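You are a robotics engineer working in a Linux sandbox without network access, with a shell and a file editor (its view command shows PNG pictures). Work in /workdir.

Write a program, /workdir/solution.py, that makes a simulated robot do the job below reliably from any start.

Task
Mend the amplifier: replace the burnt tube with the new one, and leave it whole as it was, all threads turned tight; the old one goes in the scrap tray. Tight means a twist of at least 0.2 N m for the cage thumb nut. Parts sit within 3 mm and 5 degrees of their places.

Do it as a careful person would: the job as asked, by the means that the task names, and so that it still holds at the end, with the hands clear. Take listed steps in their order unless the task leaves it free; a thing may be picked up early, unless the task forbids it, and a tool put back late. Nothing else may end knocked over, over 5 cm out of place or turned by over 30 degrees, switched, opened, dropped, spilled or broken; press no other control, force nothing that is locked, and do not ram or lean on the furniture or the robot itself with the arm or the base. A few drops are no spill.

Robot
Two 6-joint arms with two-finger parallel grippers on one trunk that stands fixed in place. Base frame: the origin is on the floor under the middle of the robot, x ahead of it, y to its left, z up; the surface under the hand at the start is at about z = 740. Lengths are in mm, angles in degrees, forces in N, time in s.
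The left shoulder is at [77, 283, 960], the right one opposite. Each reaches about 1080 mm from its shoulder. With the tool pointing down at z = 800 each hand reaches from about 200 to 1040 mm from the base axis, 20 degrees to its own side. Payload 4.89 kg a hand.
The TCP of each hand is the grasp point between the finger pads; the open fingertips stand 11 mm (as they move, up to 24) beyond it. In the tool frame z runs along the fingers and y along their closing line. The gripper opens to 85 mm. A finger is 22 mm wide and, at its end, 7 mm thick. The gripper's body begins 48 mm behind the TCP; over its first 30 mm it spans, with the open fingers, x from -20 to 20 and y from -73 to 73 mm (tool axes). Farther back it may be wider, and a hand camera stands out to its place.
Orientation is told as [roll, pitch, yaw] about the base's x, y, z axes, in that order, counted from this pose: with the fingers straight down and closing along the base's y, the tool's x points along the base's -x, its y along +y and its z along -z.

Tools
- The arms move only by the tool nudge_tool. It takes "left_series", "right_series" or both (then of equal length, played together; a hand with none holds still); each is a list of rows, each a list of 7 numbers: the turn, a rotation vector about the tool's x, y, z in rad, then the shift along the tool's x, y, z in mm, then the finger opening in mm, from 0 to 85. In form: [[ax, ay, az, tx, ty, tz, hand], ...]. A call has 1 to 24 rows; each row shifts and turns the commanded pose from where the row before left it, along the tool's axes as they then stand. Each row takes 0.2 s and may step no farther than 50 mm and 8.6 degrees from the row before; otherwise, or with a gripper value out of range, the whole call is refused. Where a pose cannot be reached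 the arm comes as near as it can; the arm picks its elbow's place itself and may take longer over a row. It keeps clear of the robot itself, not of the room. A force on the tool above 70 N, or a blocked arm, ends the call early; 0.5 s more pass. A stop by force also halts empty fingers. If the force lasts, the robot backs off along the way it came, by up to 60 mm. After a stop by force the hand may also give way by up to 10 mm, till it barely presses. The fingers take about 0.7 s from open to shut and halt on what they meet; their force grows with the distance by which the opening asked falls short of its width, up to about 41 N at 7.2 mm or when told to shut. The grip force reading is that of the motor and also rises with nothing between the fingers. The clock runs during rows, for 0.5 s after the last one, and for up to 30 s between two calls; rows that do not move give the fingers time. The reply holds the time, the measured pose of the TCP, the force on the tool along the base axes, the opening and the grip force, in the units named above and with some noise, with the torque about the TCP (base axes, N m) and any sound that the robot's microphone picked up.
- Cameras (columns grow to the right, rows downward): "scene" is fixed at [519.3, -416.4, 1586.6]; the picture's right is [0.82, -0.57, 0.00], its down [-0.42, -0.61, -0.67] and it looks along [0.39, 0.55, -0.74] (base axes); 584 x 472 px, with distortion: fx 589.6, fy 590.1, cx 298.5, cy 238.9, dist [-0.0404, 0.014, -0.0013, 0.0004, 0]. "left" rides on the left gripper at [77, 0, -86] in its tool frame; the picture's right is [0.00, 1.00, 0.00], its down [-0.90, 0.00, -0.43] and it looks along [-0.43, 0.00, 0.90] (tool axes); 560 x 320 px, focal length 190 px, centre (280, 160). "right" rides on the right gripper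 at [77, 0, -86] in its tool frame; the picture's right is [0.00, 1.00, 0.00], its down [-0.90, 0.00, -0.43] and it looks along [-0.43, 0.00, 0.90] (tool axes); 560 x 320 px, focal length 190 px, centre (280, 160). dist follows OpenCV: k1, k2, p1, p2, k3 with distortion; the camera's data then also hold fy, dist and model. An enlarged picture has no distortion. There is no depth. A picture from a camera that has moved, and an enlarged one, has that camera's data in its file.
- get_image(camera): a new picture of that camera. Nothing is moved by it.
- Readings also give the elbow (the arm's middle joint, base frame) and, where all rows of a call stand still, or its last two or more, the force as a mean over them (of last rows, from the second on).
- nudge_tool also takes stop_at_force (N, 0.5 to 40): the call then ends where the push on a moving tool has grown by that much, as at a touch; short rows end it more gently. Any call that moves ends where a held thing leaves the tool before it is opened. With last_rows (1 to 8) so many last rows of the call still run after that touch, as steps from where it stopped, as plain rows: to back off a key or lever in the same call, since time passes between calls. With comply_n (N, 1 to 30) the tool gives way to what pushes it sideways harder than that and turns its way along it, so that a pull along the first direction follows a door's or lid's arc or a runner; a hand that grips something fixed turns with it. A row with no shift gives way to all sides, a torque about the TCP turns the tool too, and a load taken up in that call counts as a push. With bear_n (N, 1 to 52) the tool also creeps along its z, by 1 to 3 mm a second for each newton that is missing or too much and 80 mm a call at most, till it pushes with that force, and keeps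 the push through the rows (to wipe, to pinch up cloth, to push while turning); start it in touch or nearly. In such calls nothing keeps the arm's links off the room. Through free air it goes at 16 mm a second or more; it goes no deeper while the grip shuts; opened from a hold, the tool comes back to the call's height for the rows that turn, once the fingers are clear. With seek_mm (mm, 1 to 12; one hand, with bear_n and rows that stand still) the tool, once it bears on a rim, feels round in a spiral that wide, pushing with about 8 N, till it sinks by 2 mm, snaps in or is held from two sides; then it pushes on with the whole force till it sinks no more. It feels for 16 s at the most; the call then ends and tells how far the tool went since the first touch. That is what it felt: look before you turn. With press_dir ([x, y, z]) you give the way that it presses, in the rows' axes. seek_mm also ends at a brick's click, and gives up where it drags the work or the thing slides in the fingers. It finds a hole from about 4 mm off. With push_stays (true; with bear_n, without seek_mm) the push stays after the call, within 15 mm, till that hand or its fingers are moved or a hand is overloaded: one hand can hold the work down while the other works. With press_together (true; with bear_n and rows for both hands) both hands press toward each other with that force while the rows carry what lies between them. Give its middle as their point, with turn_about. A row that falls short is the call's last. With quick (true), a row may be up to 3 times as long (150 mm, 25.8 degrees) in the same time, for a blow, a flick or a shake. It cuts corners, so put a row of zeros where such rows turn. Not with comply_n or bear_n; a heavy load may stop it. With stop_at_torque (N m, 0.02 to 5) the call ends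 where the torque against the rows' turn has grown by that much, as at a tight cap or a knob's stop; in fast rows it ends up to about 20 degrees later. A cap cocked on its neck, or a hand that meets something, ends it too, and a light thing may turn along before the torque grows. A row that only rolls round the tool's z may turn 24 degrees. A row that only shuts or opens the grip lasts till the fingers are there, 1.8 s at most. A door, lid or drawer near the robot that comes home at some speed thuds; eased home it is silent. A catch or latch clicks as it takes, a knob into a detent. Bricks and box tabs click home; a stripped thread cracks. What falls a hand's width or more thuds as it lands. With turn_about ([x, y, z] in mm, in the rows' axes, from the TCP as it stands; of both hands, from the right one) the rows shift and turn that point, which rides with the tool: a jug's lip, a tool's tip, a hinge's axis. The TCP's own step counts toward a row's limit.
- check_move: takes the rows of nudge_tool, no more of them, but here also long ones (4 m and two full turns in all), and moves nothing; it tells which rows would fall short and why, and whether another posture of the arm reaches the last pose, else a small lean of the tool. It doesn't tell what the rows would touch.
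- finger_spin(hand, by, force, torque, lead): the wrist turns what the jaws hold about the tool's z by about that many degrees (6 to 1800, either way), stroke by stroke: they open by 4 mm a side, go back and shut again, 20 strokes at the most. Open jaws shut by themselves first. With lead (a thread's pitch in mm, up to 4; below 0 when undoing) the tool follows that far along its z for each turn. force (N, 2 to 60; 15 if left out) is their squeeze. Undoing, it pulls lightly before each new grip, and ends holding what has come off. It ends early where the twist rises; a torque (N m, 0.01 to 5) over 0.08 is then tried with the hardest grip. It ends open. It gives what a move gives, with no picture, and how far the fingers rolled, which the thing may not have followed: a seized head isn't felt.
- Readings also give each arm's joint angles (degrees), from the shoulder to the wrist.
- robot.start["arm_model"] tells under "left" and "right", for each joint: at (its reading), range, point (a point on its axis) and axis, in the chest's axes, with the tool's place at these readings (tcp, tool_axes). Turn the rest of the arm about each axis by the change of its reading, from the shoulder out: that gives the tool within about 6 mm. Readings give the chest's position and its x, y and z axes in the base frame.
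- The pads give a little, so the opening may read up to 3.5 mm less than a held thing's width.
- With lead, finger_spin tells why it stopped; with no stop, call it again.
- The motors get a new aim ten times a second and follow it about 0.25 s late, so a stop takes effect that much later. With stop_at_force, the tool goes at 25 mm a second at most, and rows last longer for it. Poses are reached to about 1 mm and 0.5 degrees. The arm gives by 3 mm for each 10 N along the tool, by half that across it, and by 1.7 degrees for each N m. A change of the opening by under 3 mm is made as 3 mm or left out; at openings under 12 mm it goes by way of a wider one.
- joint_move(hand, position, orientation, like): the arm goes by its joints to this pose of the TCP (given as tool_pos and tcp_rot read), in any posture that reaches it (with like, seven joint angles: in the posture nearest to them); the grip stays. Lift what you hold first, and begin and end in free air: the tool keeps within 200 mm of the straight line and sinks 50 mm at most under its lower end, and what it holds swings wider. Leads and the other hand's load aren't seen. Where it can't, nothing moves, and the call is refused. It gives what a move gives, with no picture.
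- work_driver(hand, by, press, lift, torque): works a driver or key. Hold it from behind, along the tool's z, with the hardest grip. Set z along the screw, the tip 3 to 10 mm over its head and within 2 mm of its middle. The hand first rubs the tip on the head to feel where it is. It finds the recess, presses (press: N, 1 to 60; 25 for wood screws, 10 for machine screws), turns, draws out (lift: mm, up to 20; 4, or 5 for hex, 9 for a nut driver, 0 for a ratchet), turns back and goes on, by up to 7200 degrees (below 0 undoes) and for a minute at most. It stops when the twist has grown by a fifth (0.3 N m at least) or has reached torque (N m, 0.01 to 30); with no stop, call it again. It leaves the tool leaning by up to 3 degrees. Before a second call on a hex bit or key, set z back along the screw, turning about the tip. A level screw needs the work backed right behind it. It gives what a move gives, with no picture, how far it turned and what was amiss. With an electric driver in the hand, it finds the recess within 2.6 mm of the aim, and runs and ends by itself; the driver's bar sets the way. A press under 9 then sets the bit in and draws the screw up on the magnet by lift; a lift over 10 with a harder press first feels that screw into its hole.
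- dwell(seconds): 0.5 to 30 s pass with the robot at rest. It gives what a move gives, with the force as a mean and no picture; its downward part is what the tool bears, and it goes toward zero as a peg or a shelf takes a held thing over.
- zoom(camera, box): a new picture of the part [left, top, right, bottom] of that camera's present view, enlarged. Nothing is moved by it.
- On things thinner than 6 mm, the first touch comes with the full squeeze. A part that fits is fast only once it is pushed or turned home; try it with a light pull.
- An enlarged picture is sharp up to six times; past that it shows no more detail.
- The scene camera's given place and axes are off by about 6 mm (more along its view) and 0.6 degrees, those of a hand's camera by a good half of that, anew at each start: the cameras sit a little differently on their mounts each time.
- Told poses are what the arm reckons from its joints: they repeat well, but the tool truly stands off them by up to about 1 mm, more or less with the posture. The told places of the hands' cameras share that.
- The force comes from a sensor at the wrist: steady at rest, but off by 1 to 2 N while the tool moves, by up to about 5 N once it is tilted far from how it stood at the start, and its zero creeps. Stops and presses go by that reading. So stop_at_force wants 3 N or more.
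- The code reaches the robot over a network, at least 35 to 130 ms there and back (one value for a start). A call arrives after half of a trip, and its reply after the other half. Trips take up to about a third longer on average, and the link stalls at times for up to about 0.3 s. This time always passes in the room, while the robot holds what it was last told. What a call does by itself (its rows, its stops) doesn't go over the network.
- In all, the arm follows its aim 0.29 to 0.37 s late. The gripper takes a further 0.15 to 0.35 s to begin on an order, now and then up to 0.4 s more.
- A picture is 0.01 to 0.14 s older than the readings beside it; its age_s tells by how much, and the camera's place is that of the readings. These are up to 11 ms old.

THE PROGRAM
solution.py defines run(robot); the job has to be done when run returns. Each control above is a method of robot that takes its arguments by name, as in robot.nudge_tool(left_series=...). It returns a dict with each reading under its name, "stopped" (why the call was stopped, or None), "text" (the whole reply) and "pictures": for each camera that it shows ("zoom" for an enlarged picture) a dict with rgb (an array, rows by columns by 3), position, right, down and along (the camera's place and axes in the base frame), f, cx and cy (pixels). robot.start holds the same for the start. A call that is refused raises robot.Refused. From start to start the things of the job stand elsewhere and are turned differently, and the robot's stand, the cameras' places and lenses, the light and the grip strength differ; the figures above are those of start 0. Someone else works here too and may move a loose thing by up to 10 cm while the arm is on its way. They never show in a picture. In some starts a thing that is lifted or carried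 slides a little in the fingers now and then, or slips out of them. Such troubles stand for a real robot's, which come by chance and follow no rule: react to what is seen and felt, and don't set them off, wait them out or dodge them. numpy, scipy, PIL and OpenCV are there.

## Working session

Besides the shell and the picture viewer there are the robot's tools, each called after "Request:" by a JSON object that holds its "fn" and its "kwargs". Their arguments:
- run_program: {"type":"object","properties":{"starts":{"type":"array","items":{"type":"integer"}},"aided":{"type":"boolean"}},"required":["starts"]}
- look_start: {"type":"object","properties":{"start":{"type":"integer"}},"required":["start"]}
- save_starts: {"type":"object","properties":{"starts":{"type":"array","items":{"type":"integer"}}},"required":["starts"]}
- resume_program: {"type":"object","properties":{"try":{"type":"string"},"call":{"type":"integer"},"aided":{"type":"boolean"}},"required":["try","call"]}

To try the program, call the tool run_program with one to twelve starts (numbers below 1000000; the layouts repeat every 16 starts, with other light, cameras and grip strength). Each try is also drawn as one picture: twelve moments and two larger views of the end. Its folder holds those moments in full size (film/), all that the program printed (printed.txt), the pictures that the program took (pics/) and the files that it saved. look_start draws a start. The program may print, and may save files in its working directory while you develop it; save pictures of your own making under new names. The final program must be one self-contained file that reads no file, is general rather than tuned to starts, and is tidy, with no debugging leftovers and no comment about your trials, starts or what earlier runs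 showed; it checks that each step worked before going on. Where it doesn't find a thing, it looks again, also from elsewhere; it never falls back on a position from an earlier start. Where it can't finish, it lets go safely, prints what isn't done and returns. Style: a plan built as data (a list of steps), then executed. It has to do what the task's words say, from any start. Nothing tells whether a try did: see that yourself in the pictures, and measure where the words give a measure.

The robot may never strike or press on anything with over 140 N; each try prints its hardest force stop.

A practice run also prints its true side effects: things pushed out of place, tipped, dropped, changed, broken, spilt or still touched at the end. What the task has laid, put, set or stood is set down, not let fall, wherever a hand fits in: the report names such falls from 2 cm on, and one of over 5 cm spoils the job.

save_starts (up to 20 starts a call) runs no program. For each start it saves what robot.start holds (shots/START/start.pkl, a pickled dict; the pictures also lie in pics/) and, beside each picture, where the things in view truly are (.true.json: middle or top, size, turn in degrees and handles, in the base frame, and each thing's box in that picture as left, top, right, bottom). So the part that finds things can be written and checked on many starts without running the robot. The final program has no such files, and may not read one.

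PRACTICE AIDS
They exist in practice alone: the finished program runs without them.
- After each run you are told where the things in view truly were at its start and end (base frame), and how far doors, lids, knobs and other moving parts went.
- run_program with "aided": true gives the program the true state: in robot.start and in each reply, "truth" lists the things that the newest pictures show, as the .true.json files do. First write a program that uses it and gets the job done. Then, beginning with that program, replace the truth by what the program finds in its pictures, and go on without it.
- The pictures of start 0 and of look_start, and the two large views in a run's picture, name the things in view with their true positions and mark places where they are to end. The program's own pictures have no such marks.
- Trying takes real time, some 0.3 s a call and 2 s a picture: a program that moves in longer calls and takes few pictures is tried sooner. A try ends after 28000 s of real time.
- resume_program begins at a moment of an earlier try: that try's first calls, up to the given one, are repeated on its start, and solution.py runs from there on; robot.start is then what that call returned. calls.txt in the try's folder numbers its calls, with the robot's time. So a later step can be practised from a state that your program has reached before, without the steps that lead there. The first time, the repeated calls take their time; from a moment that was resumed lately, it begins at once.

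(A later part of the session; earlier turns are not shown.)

```bash
cd /workdir && cat src/e_bench.py
```

```text
# ---------------------------------------------------------------------------- the bench

APPROACH = 36.0      # the last stretch toward a thing or a parking place is gone by feel
CAGE_TILT = -24.0    # the hand cannot turn the cage farther, and from here it tips upright


def slanted_grip(point, axes):
    """Where the hand holds a round thing at 45 degrees, so that it can both stand and lie."""
    return point - 21.5 * axes[:, 2]


class Bench:
    """Both arms, and what is known of the things before them.

    The amplifier's frame has its origin on the chassis under the burnt tube; at() takes places
    as (ahead, left, up) from there.
    """

    NUT_TOP, TUBE_TOP, MAT, TABLE = 86.0, 55.0, -49.0, -60.0
    FLOORS = (  # middle of the top, half length and half width, rounding
        ((0, 0, TABLE), (2000, 2000), 0),                                       # table
        ((70, 0, MAT), (140, 380), 0),                                          # repair board
        ((25, 0, 0), (75, 125), 0))                                             # chassis
    FITTINGS = (
        ((-56, -88, -8), (10, 30), 0),                                          # knob and switch
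        ((70, 0, 56), (30, 110), 0),                                            # transformers
        ((0, 0, 10), (0, 0), 14),                                               # socket
        ((0, 40, TUBE_TOP), (0, 0), 13), ((0, -40, TUBE_TOP), (0, 0), 13),      # good tubes
        ((0, 74, NUT_TOP), (0, 0), 8), ((0, -74, NUT_TOP), (0, 0), 8))          # posts
    REST = {"left": (500.0, 440.0, 980.0), "right": (500.0, -380.0, 980.0)}

    def __init__(self, robot):
        self.left, self.right = Arm(robot, "left"), Arm(robot, "right")
        self.origin, self.heading, self.resting = None, 0.0, set()
        self.first_offset = None
        self.setbacks, self.chance = 0, np.random.default_rng(0)
        self.things = {thing.name: thing for thing in (
            Thing("left nut", NUT, NUT_ON_EDGE), Thing("right nut", NUT, NUT_ON_EDGE),
            Thing("cage", CAGE, CAGE_ON_SIDE), Thing("can", CAN, CAN_LYING),
            Thing("burnt tube", BURNT_TUBE), Thing("new tube", NEW_TUBE),
            Thing("tray", TRAY), Thing("stand", STAND))}

    # ---- where things are

    def at(self, ahead, left, up):
        return self.origin + turned(yaw=self.heading) @ [ahead, left, up]

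    def place_amplifier(self, nuts):
        """Sets the amplifier's frame and the homes of its parts by the tops of both nuts."""
        self.heading = heading_of(nuts[0] - nuts[1]) - 90
        self.origin = np.mean(nuts, axis=0) - self.NUT_TOP * UP
        homes = {"left nut": nuts[0], "right nut": nuts[1], "cage": self.at(0, 0, 73),
                 "can": self.at(0, 0, 64), "burnt tube": self.at(0, 0, 28.5),
                 "new tube": self.at(0, 0, 28.5)}
        for name, home in homes.items():
            self.things[name].home = home
            if self.things[name].fitted:
                self.mark_fitted(self.things[name])

    def mark_fitted(self, thing):
        thing.kind, thing.fitted = thing.postures[0], True
        thing.middle, thing.heading = thing.home, self.heading + 90

    def fixed(self, parts):
        return [Block(self.at(*top), self.heading, half, rounding) for top, half, rounding in parts]

    def floors(self):
        """The surfaces that a thing can come to rest on, from low to high."""
        cage = self.things["cage"]
        return self.fixed(self.FLOORS) + ([cage.block()] if cage.fitted and not cage.astray else [])

    def others(self, but=None):
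        held = [arm.hold.thing for arm in (self.left, self.right) if arm.hold]
        return [thing for thing in self.things.values()
                if thing.middle is not None and thing not in (but, *held)]

    def blocks(self, but=None):
        """All that stands in the way."""
        if self.origin is None:
            return []
        upright_tube, = self.fixed([((0, 0, self.TUBE_TOP), (0, 0), 13)])
        return self.fixed(self.FLOORS + self.FITTINGS) + [
            upright_tube if thing.fitted and thing.kind.rolls else thing.block()
            for thing in self.others(but)]

    def resting_at(self, kind, place):
        """The middle of such a thing when it rests at that place."""
        floor = max(block.top[2] for block in self.floors() if block.beside(place) < 0)
        return np.array([place[0], place[1], floor + kind.rise])

    def scrapped(self, thing):
        return thing.kind is BURNT_TUBE and self.things["tray"].block().beside(thing.middle) < -12

    # ---- moving

    def choose(self, arm, options, points, room, blocks, headroom=0.0, test=None):
        """The cheapest of (cost, position, axes) within reach that keeps the points clear.

        Less room than asked costs extra. After setbacks the costs are shaken, to try other ways.
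        """
        shake, best = 0.4 * self.setbacks, (np.inf, None, None)
        other = self.REST[self.partner(arm).hand]
        options = [(cost + shake * self.chance.random(), *pose) for cost, *pose in options]
        for cost, position, axes in sorted(options, key=lambda option: option[0]):
            if cost >= best[0]:
                break
            crowded = min(apart(position, other), apart(position - 200 * axes[:, 2], other)) < 270
            if crowded or (test and not test(position, axes)):
                continue
            placed = position + points @ axes.T
            clearance = min(block.distance(placed).min() for block in blocks)
            cost += 8 * max(0.0, 1 - clearance / room)
            if clearance > room / 4 and cost < best[0] and arm.reaches(position, axes, headroom):
                best = cost, position, axes
        if best[1] is None:
            raise NoRoom(f"the {arm.hand} hand finds no room to get there")
        return best[1:]

    def travel(self, arm, position, axes, opening=None):
        """Goes to a pose over whatever is in the way, and carries a held thing low."""
        if opening is None:
            opening = arm.opening
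        points, blocks = arm.points(max(opening, arm.opening)), self.blocks()
        gap = arm.hold.thing.kind.sag if arm.hold else 14

        def raised(place, own):
            placed = place + points @ own.T
            lacks = [block.top[2] + gap - placed[block.beside(placed) < 18, 2].min(initial=np.inf)
                     for block in blocks]
            return place + max([0.0, *lacks]) * UP

        def within_reach(place, own):
            inward = (arm.hinges[0] - place) * [1, 1, 0] / apart(arm.hinges[0], place)
            for back in range(0, 200, 10):
                nearer = raised(place + back * inward, own)
                if arm.joints_for(nearer, own, 10) is not None:
                    return nearer, own
            raise Trouble(f"the {arm.hand} hand finds no way")

        arm.has_drifted()
        start, goal = arm.aim, (position, axes)
        way = between(start, goal, steps_between(start, goal, 25))[:-1]
        if arm.hold:
            way = [(np.array([*place[:2], min(start[0][2], position[2])]), own) for place, own in way]
        way = [(raised(*start), start[1]), *(within_reach(*pose) for pose in way), (raised(*goal), axes)]
        heights = ndimage.maximum_filter1d([place[2] for place, _ in way], 3, mode="nearest")
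        way = [(np.array([*place[:2], height]), own) for (place, own), height in zip(way, heights)]
        rows = arm.rows_to(way[:1], 25) + [arm.still()]
        arm.opening = opening
        stopped = arm.play(rows + arm.rows_to(way[1:] + [goal], 40) + [arm.still()])
        if not stopped and arm.has_drifted():
            stopped = arm.follow([goal])
        self.check_hold(arm)
        if stopped or np.linalg.norm(arm.pose[0] - position) > 6:
            arm.shift(25 * UP)
            raise Trouble(f"the {arm.hand} hand did not get through")

    def rest(self, arm):
        if arm not in self.resting:
            self.travel(arm, np.array(self.REST[arm.hand]), attitude(0), 85.0)
            self.resting.add(arm)

    def partner(self, arm):
        return self.right if arm is self.left else self.left

    def use(self, arm):
        """Clears the bench for one arm."""
        self.rest(self.partner(arm))
        self.resting.discard(arm)
        return arm

    # ---- looking

    def aim_camera(self, arm, points, distance, yaw=None, lean=0.0, slant=0.0, spread=180):
        """Brings the camera to that distance from the points, slanted so far from straight above.

        It looks toward yaw, or up to spread beside that.
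        """
        if yaw is None:
            yaw = angles_of(arm.aim[1])[2]
        options, turns, tilts = [], range(-spread, spread + 1, 30), (0, -12, 12, -24, 24)
        for turn, tip, roll, more in itertools.product(turns, tilts, tilts, (0, 40, 80)):
            axes = attitude(yaw + turn, lean + tip, roll)
            camera = points.mean(0) + turned(0, -slant, yaw + turn) @ UP * (distance + more)
            cost = abs(turn) / 45 + np.hypot(tip, roll) / 12 + more / 40
            options.append((cost, camera - axes @ arm.CAMERA, axes))
        pose = self.choose(arm, options, arm.points(85), 15, self.blocks(),
                           test=lambda position, axes: arm.sees(position, axes, points))
        self.travel(arm, *pose, 85.0)

    def guesses(self, arm, thing, around):
        """Where to look for a thing: where it was left, then what shows in wider pictures."""
        kind = thing.postures[0]
        if thing.middle is not None:
            around = thing.middle
            yield around
        for ahead, left, yaw in ((0, 0, 0), (-110, 0, 60), (-40, -130, -40), (-40, 130, 40)):
            middle = self.at(0, 0, self.MAT + 0.6 * kind.height)
            middle[:2] = around[:2] + (ahead, left)
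            try:
                self.aim_camera(arm, ring(middle, 20), 270, self.heading + yaw, slant=15)
            except Trouble:
                continue
            view, places = arm.look(), []
            table, board, *tops = self.floors()
            for floor in [*tops[::-1], board]:
                for block in self.blocks(thing):
                    if block.top[2] > floor.top[2] + 1:
                        view.hide(block.points(block.top[2] - floor.top[2]))
                middle[2] = floor.top[2] + 0.6 * kind.height
                extent = -20 if kind is STAND else 280 if floor is board else 0
                places += [place for place in spots(view, middle, 230, kind.shade, kind.patch)
                           if floor.beside(place) < extent and place[0] < self.at(190, 0, 0)[0]][:3]
            yield from sorted(places, key=lambda place: apart(place, around))[:4]
            if kind is BURNT_TUBE and apart(self.things["tray"].middle, around) < 120:
                yield self.things["tray"].middle

    def recognise(self, arm, thing, guess):
        """Posture, middle and heading of the thing as the camera shows it near guess, or None."""
        upright = thing.postures[0]
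        reach = 12 + upright.radius / 2
        twins = [other for other in self.others(thing) if other.postures == thing.postures]
        view = arm.zoom(np.vstack([ring(self.resting_at(kind, guess), kind.radius + reach)
                                   for kind in thing.postures]))
        fits = [(kind, *fit) for kind in thing.postures
                if (fit := kind.measure(view, self.resting_at(kind, guess), reach))
                and all(apart(twin.middle, fit[0]) > 12 for twin in twins)]
        if not fits:
            return None
        kind, middle, heading, _ = max(fits, key=lambda fit: fit[3])
        if upright is CAGE:    # its ends look alike, and it is to go back as it was
            heading = thing.heading + wrapped(heading - thing.heading, 180)
        return kind, self.resting_at(kind, middle), heading

    def find(self, arm, thing, around=None, yaw=None, lean=0.0):
        """Measures a loose thing from straight above, and searches for it where it has gone."""
        kind = thing.postures[0]
        for guess in self.guesses(arm, thing, around):
            point, heading = self.resting_at(kind, guess), thing.heading
            for _ in range(4):
                try:
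                    self.aim_camera(arm, kind.extent(point, heading, 5), kind.distance, yaw, lean)
                except Trouble:
                    break
                seen = self.recognise(arm, thing, point)
                if seen is None:
                    break
                aimed, point, heading = point, self.resting_at(kind, seen[1]), seen[2]
                centred = np.linalg.norm(point - aimed) < 5 + kind.width / 10
                if centred and (kind is not CAGE or arm.sees(*arm.pose, kind.extent(point, heading, 0))):
                    thing.kind, thing.middle, thing.heading = seen
                    return
        raise NotSeen(f"the {thing.name} is not to be seen")

    def calibrate(self, arm, things, views):
        """Looks at fixed discs from many sides; returns where they are and corrects the camera."""
        sightings = []
        for number, yaw, lean, slant in views:
            thing = things[number]
            self.aim_camera(arm, ring(thing.middle, 24), 150, self.heading + yaw, lean, slant)
            view = arm.zoom(ring(thing.middle, 36))
            fit = thing.kind.measure(view, thing.middle, 20)
            if fit:
                sightings.append((number, view, fit[0]))
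        if len(sightings) < len(views) - 2:
            raise Trouble(f"the {things[0].name} does not show clearly")
        return arm.calibrate(sightings, np.array([thing.middle for thing in things]))

    def chassis_offset(self):
        """How far ahead, left and turned the edges of the chassis show off their places."""
        arm = self.use(self.left)
        self.aim_camera(arm, ring(self.at(-44, 0, 0), 12), 270, self.heading, lean=10, spread=30)
        front = [(-50, left, -1, 0) for left in range(-50, 116, 5)]
        sides = [(ahead, 125 * side, 0, side) for ahead in range(-42, 30, 4) for side in (-1, 1)]
        ahead, left, to_ahead, to_left = np.transpose(front + sides)
        points = np.array([self.at(*place, 0) for place in zip(ahead, left)])
        outward = np.column_stack([to_ahead, to_left, 0 * left]) @ turned(yaw=self.heading).T
        gaps = green_gaps(arm.zoom(np.vstack([points + 25 * outward, points])), points, outward)
        slopes = np.column_stack([to_ahead, to_left, np.radians(ahead * to_left - left * to_ahead)])
        fit = optimize.least_squares(lambda offset: np.nan_to_num(slopes @ offset - gaps), np.zeros(3),
                                     loss="soft_l1", f_scale=0.3)
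        agreeing = np.abs(slopes @ fit.x - gaps) < 1.5
        if min(agreeing[:len(front)].sum(), agreeing[len(front):].sum()) < 10:
            raise Trouble("the edges of the chassis do not show")
        return fit.x

    # ---- taking

    def check_hold(self, arm):
        """Notes where the held thing has fallen, if it is gone from the fingers."""
< truncated lines 293-334 >
...ding + turn, lean, roll)
            effort = abs(wrapped(thing.heading + turn - yaw)) / 500 + abs(lean) / 25 + abs(roll) / 20
            for slide, (rank, depth) in itertools.product(slides, enumerate(thing.kind.depths)):
                position = thing.middle + slide * toward(thing.heading) + (depth - reach) * axes[:, 2]
                yield effort + abs(slide) / thing.kind.radius * 4 + rank / 2, position, axes

    def pick_upright(self, arm, thing):
        """Takes a loose nut, can or cage squarely from above."""
        self.find(arm, thing, yaw=self.heading + (90 if thing.kind.disc else 0))
        if thing.kind.righting:
            thing.astray = True
            raise Trouble(f"the {thing.name} has fallen over")
        self.pick(arm, thing, self.grips(arm, thing, range(0, 360, 30 if thing.kind.disc else 180)))

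    def pick_anyhow(self, arm, thing):
        """Takes a loose thing, leaning as its neighbours ask, and by its ends if hemmed in."""
        kind, leans = thing.kind, range(-30, 31, 10)
        turns = range(0, 360, 30 if kind.disc else 180)
        rolls = range(-24, 25, 8) if kind.rolls else (0,)
        slides = np.unique(np.linspace(-1, 1, 9) * min(kind.half[0], 45))
        try:
            self.pick(arm, thing, self.grips(arm, thing, turns, leans, rolls, slides))
        except NoRoom:
            if not kind.rolls:
                raise
            by_ends = self.grips(arm, thing, (90, 270), leans, width=kind.length)
            self.pick(arm, thing, by_ends, kind.length)

    def grip_fitted(self, thing, yaw=None):
        """Takes hold of a part where it sits in the amplifier."""
        arm, kind = self.use(self.left), thing.kind
        if kind.rolls:
            axes = attitude(self.heading, 45)
            self.grasp(arm, thing, slanted_grip(thing.home - 4.5 * UP, axes), axes,
                       own_axes=turned(0, -90, self.heading))
        else:
            position = thing.home + (fingertip_reach(kind.width) - kind.depths[0]) * UP
            self.grasp(arm, thing, position, attitude(thing.heading if yaw is None else yaw))
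        return arm

    def lift_off(self, arm):
        """Draws the held part straight up off its socket or studs.

        What is plugged in is pulled briskly, since a slow pull tips the light chassis.
        """
        thing, start, slack = arm.hold.thing, arm.aim[0], arm.read("force")
        stopped = arm.shift(32 * UP) if thing.kind.plugged else arm.feel(start + 32 * UP, 12)
        self.check_hold(arm)
        if stopped or slack[2] - arm.read("force")[2] > 18:
            arm.feel(start)
            raise Trouble(f"the {thing.name} is caught")
        thing.fitted = False

    # ---- putting

    def release(self, arm):
        hold, arm.hold = arm.hold, None
        arm.grip(hold.width + hold.thing.kind.margin)

    def set_down(self, arm, middle, tilt=0.0):
        """Lowers the held thing till it is borne and lets go; False if the place is taken."""
        hold, thing, options = arm.hold, arm.hold.thing, []
        rolls = range(-40, 41, 4) if thing.kind.rolls else (tilt,)
        for turn, roll in itertools.product(range(-180, 180, 30), rolls):
            axes = turned(roll, 0, self.heading + 90 + turn) @ hold.axes.T
            swing = abs(angles_of(axes)[2] - angles_of(arm.aim[1])[2])
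            askew = 0 if thing.kind.disc else abs(turn)
            cost = swing / 500 + askew / 60 + 4 * abs(axes[2, 1]) + axes[2, 2]
            options.append((cost, middle - axes @ hold.middle + APPROACH * UP, axes))
        above, axes = self.choose(arm, options, arm.points(0), 10, self.blocks(), 20,
                                  lambda position, axes: arm.reaches(position - 45 * axes[:, 2], axes))
        self.travel(arm, above, axes)
        arm.settle(above, axes)
        arm.feel(above - 140 * UP)
        self.check_hold(arm)
        position, axes = arm.pose
        if position[2] - (above[2] - APPROACH) > thing.kind.sag + 2:
            return False
        thing.middle = np.array([*(position + axes @ hold.middle)[:2], middle[2]])
        thing.heading = heading_of(axes @ hold.axes[:, 0])
        self.release(arm)
        arm.shift(-45 * axes[:, 2], 15)
        return True

    def park(self, arm, tilt=0.0):
        """Sets the held thing down at the first parking place that is free and within reach."""
        thing = arm.hold.thing
        for ahead, left in thing.kind.places + SHARED_PLACES:
            middle = self.resting_at(thing.kind, self.at(ahead, left, 0))
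            if all(other.block().beside(middle) > thing.kind.radius + 35 for other in self.others()):
                with suppress(NoRoom):
                    if self.set_down(arm, middle, tilt):
                        return
        raise Trouble(f"there is no free place for the {thing.name}")

    def probe(self, arm, seat, rim, slack):
        """Lowers the held thing till it is borne, sidestepping what it only grazes.

        Returns how far above the seat it has stopped. slack is the force read in free air.
        """
        height = np.inf
        for _ in range(5):
            arm.feel(np.array([*arm.aim[0][:2], seat[2] - 12]))
            self.check_hold(arm)
            before, height = height, arm.pose[0][2] - seat[2]
            push = arm.read("force") - slack
            aside = np.hypot(*push[:2])
            if height < rim / 2:
                break
            if aside > max(1.5, push[2]):
                arm.shift(0.9 * push * [1, 1, 0] / aside)
            elif height < 1.4 * rim or before - height < 0.7:
                break
        return height

    def feel_in(self, arm, middle, axes, above, rim, spacing, stretch):
        """Lowers the held thing onto its seat; where it lands on the rim, it tries all round.

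        It goes by feel from so far above, and stops higher by rim where it misses. The tries
        lie spacing apart, and reach farther by stretch where the thing can shift in the fingers.
        Returns the force read in free air.
        """
        seat, across = middle - axes @ arm.hold.middle, axes[:, 1]
        grid = [(i + j % 2 / 2, 0.87 * j) for i, j in itertools.product(range(-8, 9), range(-4, 5))]
        grid.sort(key=lambda offset: np.hypot(offset[0], stretch * offset[1]))
        places = [seat + spacing * (i * np.cross(across, UP) + j * across) for i, j in grid[:50]]
        self.travel(arm, seat + above * UP, axes)
        slack, hover, stops, expected = arm.read("force"), above, [], 0.0
        while places and sum(height > 3 * rim for height, _ in stops) < 8:
            place = places.pop(0)
            arm.settle(place + hover * UP, axes)
            height = self.probe(arm, seat, rim, slack)
            if height < expected + rim / 2:
                return slack
            lowest, best = min(stops + [(height, place)], key=lambda stop: stop[0])
            steps = [other - lowest for other, _ in stops + [(height, place)]]
            if lowest < 14 and not expected and any(0.75 * rim < step < 1.3 * rim for step in steps):
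                if lowest == height:    # it has slid in the fingers, and the rim lies higher too
                    return slack
                expected = lowest
                places.insert(0, best)
            stops.append((height, place))
            hover = max(height for height, _ in stops[-6:]) + 2.5
            arm.shift((hover - height) * UP)
        raise Trouble(f"the {arm.hold.thing.name} does not find its seat")

    def press_home(self, arm, top, slack):
        """Pushes the held can or tube down till it snaps in, at need with the fingertips."""
        thing = arm.hold.thing
        snapped = arm.push_down(slack)
        self.mark_fitted(thing)
        self.release(arm)
        arm.shift(-APPROACH * arm.aim[1][:, 2], 15)
        if not snapped:
            thing.astray, touch = True, top + fingertip_reach(0) * UP
            self.travel(arm, touch + 20 * UP, attitude(self.heading + 90), 0.0)
            slack = arm.read("force")
            arm.feel(touch - 4 * UP)
            if arm.pose[0][2] - touch[2] > 5 or not arm.push_down(slack):
                raise Trouble(f"the {thing.name} does not snap in")
            thing.astray = False

    # ---- after a mishap

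    def roughness(self, arm, middle, along, across):
        """How uneven a face looks that reaches so far to either side of its middle."""
        a, b = np.meshgrid(np.linspace(-1, 1, 120), np.linspace(-1, 1, 40))
        points = middle + a[..., None] * along + b[..., None] * across
        colours = arm.zoom(ring(middle, np.linalg.norm(along) + 25)).colours(points)
        return float(np.log(colours[..., 0] + 10).std())

    def turn_to_top(self, arm, thing):
        """The turn of a fallen can's or cage's heading that makes its plain end count as the top."""
        kind, upright, looks = thing.kind, thing.postures[0], []
        centre = thing.middle + (kind.height / 2 - kind.rise) * UP
        for turn in (0, 180):
            out = turned(yaw=thing.heading + turn) @ turned(*kind.righting) @ UP
            face = centre + upright.height / 2 * out
            self.aim_camera(arm, ring(face, 15), 160, heading_of(-out), 25, 50, spread=30)
            looks.append(self.roughness(arm, face, upright.length / 3 * np.cross(out, UP),
                                        kind.height / 3 * UP))
        return 180 * (looks[0] > looks[1])

    def pick_slanted(self, arm, thing, point):
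        """Grasps a round thing so that it can be set down with its heading turned upward."""
        poses = attitude(thing.heading, -45), attitude(thing.heading + 180, 45)
        self.pick(arm, thing, [(0, slanted_grip(point, axes), axes) for axes in poses])

    def tip(self, arm, turn, posture):
        """Parks the held thing in another posture, whose axes are that turn of its own."""
        hold, thing = arm.hold, arm.hold.thing
        centre = hold.middle + (thing.kind.height / 2 - thing.kind.rise) * hold.axes[:, 2]
        hold.axes, thing.kind = hold.axes @ turned(*turn), posture
        hold.middle = centre + (posture.rise - posture.height / 2) * hold.axes[:, 2]
        self.park(arm, CAGE_TILT if CAGE in thing.postures else 0.0)

    def stand_up(self, thing):
        """Gives a fallen nut, can or cage a quarter turn, or notes that it stands upright."""
        arm = self.use(self.left)
        self.find(arm, thing)
        kind, upright = thing.kind, thing.postures[0]
        if kind is CAGE and self.roughness(arm, thing.middle, 62 * toward(thing.heading),
                                           22 * toward(thing.heading + 90)) > 0.18:
            self.pick(arm, thing, self.grips(arm, thing, (0, 180)))
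            self.tip(arm, CAGE_ON_SIDE.righting, CAGE_ON_SIDE)
        elif kind is upright:
            thing.astray = False
        else:
            turn = 0 if upright is NUT else self.turn_to_top(arm, thing)
            thing.heading += turn
            try:
                if kind.rolls:
                    self.pick_slanted(arm, thing, thing.middle + 4.5 * toward(thing.heading))
                else:
                    self.pick(arm, thing, self.grips(arm, thing, (0, 180)))
                self.tip(arm, kind.righting, upright)
            finally:
                thing.heading -= turn

    def lay_on_edge(self, arm, nut):
        """Tips a nut that lies upside down, so that it can be stood up the right way."""
        self.find(arm, nut)
        nut.heading, nut.astray = self.heading + 90, True
        self.pick_slanted(arm, nut, nut.middle - 2 * UP)
        self.tip(arm, NUT_ON_EDGE.righting, NUT_ON_EDGE)

    def feel_for_cage(self, cage):
        """Parks a cage that has fallen on the amplifier, however askew; False if none is felt."""
        arm, axes = self.use(self.left), attitude(self.heading + 90)
        for ahead, up in ((0, 78), (-14, 87), (14, 87), (-28, 87), (-42, 87)):
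            self.travel(arm, self.at(ahead, 0, 180), axes, 85.0)
            if arm.feel(self.at(ahead, 0, up), 5):
                arm.shift(15 * UP)    # the fingertips advance as they shut
            arm.grip(CAGE.width - 8)
            if arm.read("width") > CAGE.width - 4:
                arm.grip(0.0)
                self.mark_fitted(cage)
                cage.middle = arm.pose[0] - 42 * UP    # one end may hang low
                arm.hold, arm.dropped = cage.held_from(*arm.pose, CAGE.width), False
                self.lift_off(arm)
                self.park(arm)
                return True
            arm.grip(85.0)
            arm.follow([(self.at(ahead, 0, 180), axes)])
        return False

    def take_back(self, thing):
        """Parks a thing that sits badly in its place in the amplifier; False if it is not there."""
        if thing.kind is CAGE:
            return self.feel_for_cage(thing)
        try:
            arm = self.grip_fitted(thing)
        except Trouble:
            return False
        self.lift_off(arm)
        self.park(arm)
        return True

    def fetch(self, thing):
        """Brings a loose thing to a parking place with whichever hand can get at it."""
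        for arm in sorted((self.left, self.right), key=lambda arm: apart(arm.hinges[0], thing.middle)):
            with suppress(NoRoom, NotSeen):
                self.find(self.use(arm), thing)
                if not self.scrapped(thing):
                    self.pick_anyhow(arm, thing)
                    self.park(arm)
                thing.astray = len(thing.postures) > 1    # it may have fallen over
                return
        if CAGE not in thing.postures or not self.feel_for_cage(thing):
            raise Trouble(f"no hand finds a way to take the {thing.name}")

    def gather(self):
        """Brings what has fallen or sits badly back to a parking place, upright."""
        for thing in self.things.values():
            if thing.astray and not (thing.fitted and self.take_back(thing)):
                if thing.fitted:
                    thing.fitted, thing.middle = False, self.resting_at(thing.kind, thing.home)
                self.fetch(thing)
            for _ in range(4):
                if thing.astray:
                    self.stand_up(thing)
            if thing.astray:
                raise Trouble(f"the {thing.name} does not stand upright")

    def let_go(self):
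        """Frees both hands: what they carry is parked, or else set down where it is."""
        for arm in (self.left, self.right):
            try:
                self.check_hold(arm)
                if arm.hold and not arm.hold.thing.fitted:
                    self.park(arm)
            except Trouble:
                if arm.hold:
                    arm.feel(arm.pose[0] - 250 * UP)
                    thing = arm.hold.thing
                    thing.middle, thing.astray = self.resting_at(thing.kind, arm.pose[0]), True
            if arm.hold:
                self.release(arm)
```

```bash
cd /workdir && cat src/f_steps.py; cat dev/build.sh; ls dev
```

```text
# ---------------------------------------------------------------------------- the steps

NUT_SPACING, THREAD_PITCH, THREAD_LENGTH = 148.0, 1.0, 6.0
STROKE = 300.0
TIGHT, TIGHT_ENOUGH = 0.3, 0.25    # N m


def cage_between(view, one, other):
    """Whether two discs lie as the thumb nuts do, at both ends of the dark top of the cage."""
    colours = view.plan((one + other) / 2 - NUT.height * UP, 15, 3)[1]
    colour = np.median(colours.reshape(-1, 3), axis=0)
    return abs(apart(one, other) - NUT_SPACING) < 10 and 0 < colour.max() < 120 and np.ptp(colour) < 20


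def spot_nuts(arm):
    """The tops of the left and the right thumb nut, as far as the uncorrected camera tells."""
    discs = []
    for x, y, lean in ((800, 190, 10), (820, 110, 22), (820, 270, 22), (700, 190, 10)):
        arm.follow([(np.array([x, y, TABLE_HEIGHT + 280]), attitude(0, lean))])
        view, middle = arm.look(), np.array([x + 40, y, TABLE_HEIGHT + Bench.NUT_TOP - Bench.TABLE])
        for place in spots(view, middle, 230, "shiny brass", NUT.width)[:6]:
            fit = NUT.measure(arm.zoom(ring(place, 38)), place, 22)
            if fit:
                for other in discs:
                    if cage_between(view, other, fit[0]):
                        return sorted((other, fit[0]), key=lambda nut: -nut[1])
                discs.append(fit[0])
    raise Trouble("the thumb nuts are not to be seen")


def measure_amplifier(bench):
    """Finds the two nuts, and by them the amplifier and the left camera's true mount."""
    for arm in (bench.left, bench.right):
        arm.balance(np.array([660.0, arm.pose[0][1] / 2, TABLE_HEIGHT]))
    arm = bench.use(bench.left)
    if bench.origin is not None:
        bench.travel(arm, np.array(bench.REST["left"]), attitude(0))
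    bench.place_amplifier(spot_nuts(arm))
    for name in ("left nut", "right nut", "cage", "can", "burnt tube"):
        bench.mark_fitted(bench.things[name])
    views = ((0, 0, 35, 55), (0, -60, 0, 29), (0, -130, 0, 0), (1, -60, 0, 29), (1, 30, 10, 35),
             (1, 90, 0, 0), (0, 150, -30, -5), (0, 120, 0, 29), (0, 40, 0, 29))
    nuts = bench.calibrate(arm, [bench.things["left nut"], bench.things["right nut"]], views)
    if abs(apart(*nuts) - NUT_SPACING) > 2:
        raise Trouble("the thumb nuts were not measured well")
    nuts[:, 2] = nuts[:, 2].mean()
    bench.place_amplifier(nuts)


def follow_amplifier(bench):
    """The chassis stands loose, and the work may have shifted it since its edges were first seen."""
    with suppress(Trouble):
        offset = bench.chassis_offset()
        if bench.first_offset is None:
            bench.first_offset = offset
        ahead, left, turn = offset - bench.first_offset
        nuts = [turned(yaw=turn) @ [0, side * NUT_SPACING / 2, bench.NUT_TOP] for side in (1, -1)]
        bench.place_amplifier([bench.at(*nut + [ahead, left, 0]) for nut in nuts])


def survey_supplies(bench):
    """Corrects the right camera by the tube stand, and finds the tray and the new tube."""
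    arm, stand = bench.use(bench.right), bench.things["stand"]
    bench.find(arm, stand, bench.at(-20, -220, 0))
    views = ((0, 130, 0, 0), (0, 90, 0, 29), (0, 30, 35, 50), (0, -20, 0, 29), (0, -80, 0, 0),
             (0, -140, -30, 0), (0, -150, 0, 29))
    stand.middle = bench.calibrate(arm, [stand], views)[0]
    bench.find(arm, bench.things["tray"], bench.at(30, -260, 0))
    bench.find(arm, bench.things["new tube"], bench.at(-40, -220, 0))


def stroke_middle(arm, place):
    """The yaw about which the wrist has room for a whole stroke."""
    joints = arm.joints_for(place, attitude(0))
    if joints is None:
        raise Trouble("the nut is out of reach")
    return float(np.clip(-joints[5], -12, 12))


def next_stroke(bench, arm, angle, height, pushes):
    """Takes a fresh grip on the nut, nearer to its axis by the forces felt in the last stroke."""
    centre = arm.aim[0][:2] + 0.1 * np.mean(pushes, axis=0)[:2]
    arm.regrip(NUT.width + NUT.margin, angle, np.array([*centre, height]))
    bench.check_hold(arm)


def undo_nut(bench, name):
    nut = bench.things[name]
    if not nut.fitted:
        return
    arm = bench.grip_fitted(nut, stroke_middle(bench.left, nut.home) - STROKE / 2)
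    bottom, lead = arm.aim[0][2], THREAD_PITCH * STROKE / 360
    for stroke in range(1, 16):
        push = arm.read("force")
        if arm.spin(-STROKE):
            raise Trouble(f"the {name} does not turn")
        pushes = push, arm.read("force")
        if stroke * lead > THREAD_LENGTH or bench.setbacks:
            arm.shift(4 * UP, 2)
            if pushes[1][2] - arm.read("force")[2] < 2.5:
                bench.lift_off(arm)
                return bench.park(arm)
        next_stroke(bench, arm, STROKE, bottom + min(stroke * lead, THREAD_LENGTH), pushes)
    raise Trouble(f"the {name} does not come off")


def take_off(bench, name):
    thing = bench.things[name]
    if thing.fitted:
        arm = bench.grip_fitted(thing)
        bench.lift_off(arm)
        bench.park(arm)


def scrap_burnt_tube(bench):
    arm, tube, tray = bench.use(bench.right), bench.things["burnt tube"], bench.things["tray"]
    for _ in range(2):
        bench.find(arm, tray)
        bench.find(arm, tube)
        if bench.scrapped(tube):
            tube.astray = False
            return
        bench.pick_anyhow(arm, tube)
        if not bench.set_down(arm, tray.middle + (4 + tube.kind.rise - TRAY.rise) * UP):
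            raise Trouble("something is in the way in the tray")
    raise Trouble("the burnt tube is not in the tray")


def fetch_new_tube(bench):
    bench.fetch(bench.things["new tube"])


def plug_in_new_tube(bench):
    arm, tube = bench.use(bench.left), bench.things["new tube"]
    bench.find(arm, tube, yaw=tube.heading, lean=-25)
    axes = attitude(tube.heading, -45)
    bench.pick(arm, tube, [(0, slanted_grip(tube.middle - 4.5 * toward(tube.heading), axes), axes)])
    arm.snapped = False
    slack = bench.feel_in(arm, tube.home, attitude(bench.heading, 45), 20, 7.0, 1.4, 2.5)
    bench.press_home(arm, bench.at(0, 0, bench.TUBE_TOP), slack)


def put_on_can(bench):
    arm, can = bench.use(bench.left), bench.things["can"]
    bench.pick_upright(arm, can)
    arm.snapped = False
    slack = bench.feel_in(arm, can.home, attitude(bench.heading + 90), 80, 8.5, 1.6, 1.2)
    bench.press_home(arm, can.home, slack)


def put_on_cage(bench):
    arm, cage = bench.use(bench.left), bench.things["cage"]
    bench.pick_upright(arm, cage)
    axes = turned(yaw=bench.heading + 90) @ arm.hold.axes.T
    bench.feel_in(arm, cage.home, axes, 110, 13.5, 1.5, 1.5)
    bench.mark_fitted(cage)
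    bench.release(arm)


def screw_on_nut(bench, name):
    arm, nut = bench.use(bench.left), bench.things[name]
    undo_nut(bench, name)    # where an attempt has left it jammed
    bench.pick_upright(arm, nut)
    first = stroke_middle(arm, nut.home) + STROKE / 2
    bench.feel_in(arm, nut.home + THREAD_LENGTH * UP, attitude(first), 18, 6.7, 1.1, 1.2)
    centre = arm.pose[0] + arm.pose[1] @ arm.hold.middle
    if centre[2] < nut.home[2] + THREAD_LENGTH / 3:    # it has dropped past the thread
        bench.lift_off(arm)
        bench.park(arm)
        bench.lay_on_edge(arm, nut)
        raise Trouble(f"the {name} was upside down")
    bench.mark_fitted(nut)
    bottom = nut.home[2] + fingertip_reach(NUT.width) - NUT.depths[0]
    arm.regrip(NUT.width + NUT.margin, 0, np.array([*centre[:2], bottom + THREAD_LENGTH]))
    depth, twist = 0.0, 0.0
    for _ in range(20):
        push, step = arm.read("force"), 23.5 if depth < THREAD_LENGTH - 1.5 else 8.0
        if arm.spin(STROKE, step, stop_at_torque=0.12):
            for _ in range(10):
                twist = max(twist, arm.read("ft_torque")[2])
                if twist < TIGHT:
                    arm.spin(1.0)
        swept = first - angles_of(arm.aim[1])[2]
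        depth += THREAD_PITCH * swept / 360
        if twist >= TIGHT:
            break
        pushes = push, arm.read("force")
        next_stroke(bench, arm, -swept, bottom + max(THREAD_LENGTH - depth, 0), pushes)
    if twist < TIGHT_ENOUGH or depth < THREAD_LENGTH - 1:
        raise Trouble(f"the {name} does not come tight on the cage")
    bench.release(arm)


def withdraw(bench):
    for arm in (bench.left, bench.right):
        bench.rest(arm)


PLAN = [
    ("measure the amplifier", measure_amplifier),
    ("note the edges of the chassis", follow_amplifier),
    ("find the tray and the new tube", survey_supplies),
    ("undo the left nut", undo_nut, "left nut"),
    ("undo the right nut", undo_nut, "right nut"),
    ("take off the cage", take_off, "cage"),
    ("take off the screening can", take_off, "can"),
    ("pull the burnt tube", take_off, "burnt tube"),
    ("lay the burnt tube in the scrap tray", scrap_burnt_tube),
    ("fetch the new tube", fetch_new_tube),
    ("check the amplifier's place", follow_amplifier),
    ("plug in the new tube", plug_in_new_tube),
    ("check the amplifier's place", follow_amplifier),
    ("put on the screening can", put_on_can),
    ("check the amplifier's place", follow_amplifier),
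    ("put on the cage", put_on_cage),
    ("tighten the right nut", screw_on_nut, "right nut"),
    ("tighten the left nut", screw_on_nut, "left nut"),
    ("withdraw the hands", withdraw),
]
ATTEMPTS = 10


def carry_out(robot, bench, what, action, *arguments):
    """Tries one step a few times and tells whether it got done."""
    for attempt in range(ATTEMPTS):
        bench.setbacks = attempt
        try:
            if attempt and action not in (measure_amplifier, withdraw):
                bench.gather()
                follow_amplifier(bench)
            action(bench, *arguments)
            return True
        except (Trouble, robot.Refused) as trouble:
            print(f"{what}: {trouble}")
            bench.let_go()
    return False


def run(robot):
    bench = Bench(robot)
    for number, step in enumerate(PLAN):
        if not carry_out(robot, bench, *step):
            print("Not done:", "; ".join(what for what, *_ in PLAN[number:]))
            carry_out(robot, bench, *PLAN[-1])
            return
    print("The amplifier is mended.")
#!/bin/bash
# build.sh final | dev ["python settings, e.g. STOP_AT='x'; FAULT=0.4"]
cd /workdir; cat src/[a-f]_*.py > solution.py
if [ "$1" = dev ]; then cat dev/shim.py >> solution.py; [ -n "$2" ] && echo "$2" >> solution.py; fi
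python3 -m py_compile solution.py && wc -l solution.py
base.py
build.sh
e1.py
e10.py
e2.py
e3.py
e4.py
e5.py
e6.py
e7.py
e8.py
e9.py
ed.py
lg.py
mk.sh
mont.py
off.py
plan_test.py
r.sh
reach.py
rep.py
shim.py
t.py
t1.py
t2.py
t3.py
t4.py
t5.py
t6.py
t7.py
tr.py
v.py
```

```bash
cd /workdir && sed -n 290,338p src/e_bench.py; sed -n 36,132p src/a_head.py
```

```text
    def check_hold(self, arm):
        """Notes where the held thing has fallen, if it is gone from the fingers."""
        hold = arm.hold
        if hold and (arm.dropped or arm.read("width") < hold.width - 6):
            thing, place, arm.hold = hold.thing, arm.pose[0] + arm.pose[1] @ hold.middle, None
            thing.fitted, thing.astray = False, True
            thing.middle = self.resting_at(thing.kind, place)
            if apart(place, thing.home) < 25:
                self.mark_fitted(thing)
            raise Trouble(f"the {thing.name} has slipped from the fingers")

    def grasp(self, arm, thing, position, axes, width=None, own_axes=None):
        """Comes up to a pose along the fingers and shuts them on the thing."""
        width = width or thing.kind.width
        before = position - APPROACH * axes[:, 2]
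        self.travel(arm, before, axes, width + thing.kind.margin)
        arm.settle(before, axes)
        if arm.feel(position, 5) and np.linalg.norm(arm.pose[0] - position) > 3:
            arm.follow([(before, axes)])
            raise Trouble(f"the fingers met something on the way to the {thing.name}")
        position, axes = arm.pose
        arm.grip(0.0)
        if abs(arm.read("width") - width + 0.8) > 3:
            arm.grip(width + thing.kind.margin)
            arm.follow([(before, axes)])
            raise Trouble(f"the fingers missed the {thing.name}")
        arm.hold, arm.dropped = thing.held_from(position, axes, width, own_axes), False

    def pick(self, arm, thing, options, width=None):
        """Grasps a loose thing in the best of these poses."""
        hand = arm.points((width or thing.kind.width) + thing.kind.margin)
        swept = np.vstack([hand, hand - [0, 0, APPROACH / 2], hand - [0, 0, APPROACH]])
        try:
            pose = self.choose(arm, options, swept, 3.0, self.blocks(thing), 45)
        except NoRoom:
            thing.astray = True
            raise
        self.grasp(arm, thing, *pose, width)

    def grips(self, arm, thing, turns, leans=(0,), rolls=(0,), slides=(0,), width=None):
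        """(cost, position, axes) for gripping a loose thing from above."""
        reach, yaw = fingertip_reach(width or thing.kind.width), angles_of(arm.aim[1])[2]
        for turn, lean, roll in itertools.product(turns, leans, rolls):
            axes = attitude(thing.heading + turn, lean, roll)
            effort = abs(wrapped(thing.heading + turn - yaw)) / 500 + abs(lean) / 25 + abs(roll) / 20
            for slide, (rank, depth) in itertools.product(slides, enumerate(thing.kind.depths)):
                position = thing.middle + slide * toward(thing.heading) + (depth - reach) * axes[:, 2]
                yield effort + abs(slide) / thing.kind.radius * 4 + rank / 2, position, axes

def turned(roll=0.0, pitch=0.0, yaw=0.0):
    return Rotation.from_euler("xyz", [roll, pitch, yaw], degrees=True).as_matrix()


def attitude(yaw, lean=0.0, roll=0.0):
    """Tool axes. A positive lean points the fingers toward yaw and lowers the camera."""
    return turned(yaw=yaw) @ turned(roll=roll) @ turned(pitch=-lean) @ FINGERS_DOWN


def angles_of(axes):
    return Rotation.from_matrix(axes @ FINGERS_DOWN).as_euler("xyz", degrees=True)


def toward(heading):
    return np.array([np.cos(np.radians(heading)), np.sin(np.radians(heading)), 0.0])


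def heading_of(way):
    return float(np.degrees(np.arctan2(way[1], way[0])))


def wrapped(angle, period=360.0):
    return (angle + period / 2) % period - period / 2


def apart(a, b):
    """Horizontal distance."""
    return float(np.hypot(a[0] - b[0], a[1] - b[1]))


def between(start, end, count):
    """Poses from start (left out) to end. The yaw never passes behind, where the wrist ends."""
    first, last = angles_of(start[1]), angles_of(end[1])
    return [(start[0] + share * (end[0] - start[0]),
             turned(*(first + share * (last - first))) @ FINGERS_DOWN)
            for share in np.arange(1, count + 1) / count]


def steps_between(start, end, step):
    swing = np.linalg.norm(angles_of(end[1]) - angles_of(start[1]))
    return int(max(1, np.ceil(np.linalg.norm(end[0] - start[0]) / step), np.ceil(swing / 7.5)))


@dataclass
class Block:
    """An upright box with rounded corners that reaches down to the table."""
    top: np.ndarray
    heading: float
    half: tuple
    rounding: float = 0.0

    def beside(self, points):
        """Horizontal distance of points from the outline, negative inside."""
        local = np.abs((points - self.top) @ turned(yaw=self.heading)[:, :2]) - self.half
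        ahead, left = local[..., 0], local[..., 1]
        outside = np.hypot(np.maximum(ahead, 0), np.maximum(left, 0))
        return outside + np.minimum(np.maximum(ahead, left), 0) - self.rounding

    def distance(self, points):
        side, above = self.beside(points), points[..., 2] - self.top[2]
        outside = np.hypot(np.maximum(side, 0), np.maximum(above, 0))
        return outside + np.minimum(np.maximum(side, above), 0)

    def points(self, height, spacing=20.0):
        """Points over the faces of the top part, so many mm high."""
        half = np.add(self.half, self.rounding)
        local = box_points((*-half, -height), (*half, 0), spacing)
        return self.top + local @ turned(yaw=self.heading).T


def box_points(low, high, spacing):
    """Points over the faces of a box."""
    ticks = [np.linspace(a, b, int(np.ceil(abs(b - a) / spacing)) + 1) for a, b in zip(low, high)]
    points = np.stack(np.meshgrid(*ticks), -1).reshape(-1, 3)
    return points[(np.isclose(points, low) | np.isclose(points, high)).any(1)]


def fingertip_reach(opening):
    return float(np.interp(opening, [26, 48, 85], [23.8, 20.5, 11.0]))


def hand_boxes(opening):
    """Boxes round fingers, gripper body and camera, in tool axes: (low, high, point spacing)."""
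    tip, gap = fingertip_reach(opening), opening / 2
    finger = [((-11, gap, tip - 8), (11, gap + 7.5, tip), 7.5),
              ((-11, gap, tip - 38), (11, gap + 13, tip - 12), 11),
              ((-14, gap, -32), (14, min(gap + 26, 73), tip - 42), 15),
              ((-18, gap, -48), (18, min(gap + 42, 73), -34), 18)]
    mirrored = [((a[0], -b[1], a[2]), (b[0], -a[1], b[2]), spacing) for a, b, spacing in finger]
    return finger + mirrored + [((-20, -73, -78), (20, 73, -48), 20),
                                ((-42, -66, -200), (42, 66, -80), 30),
                                ((42, -20, -112), (97, 20, -70), 20)]


def ring(middle, radius):
    return middle + radius * np.array([toward(angle) for angle in range(0, 360, 30)])
```

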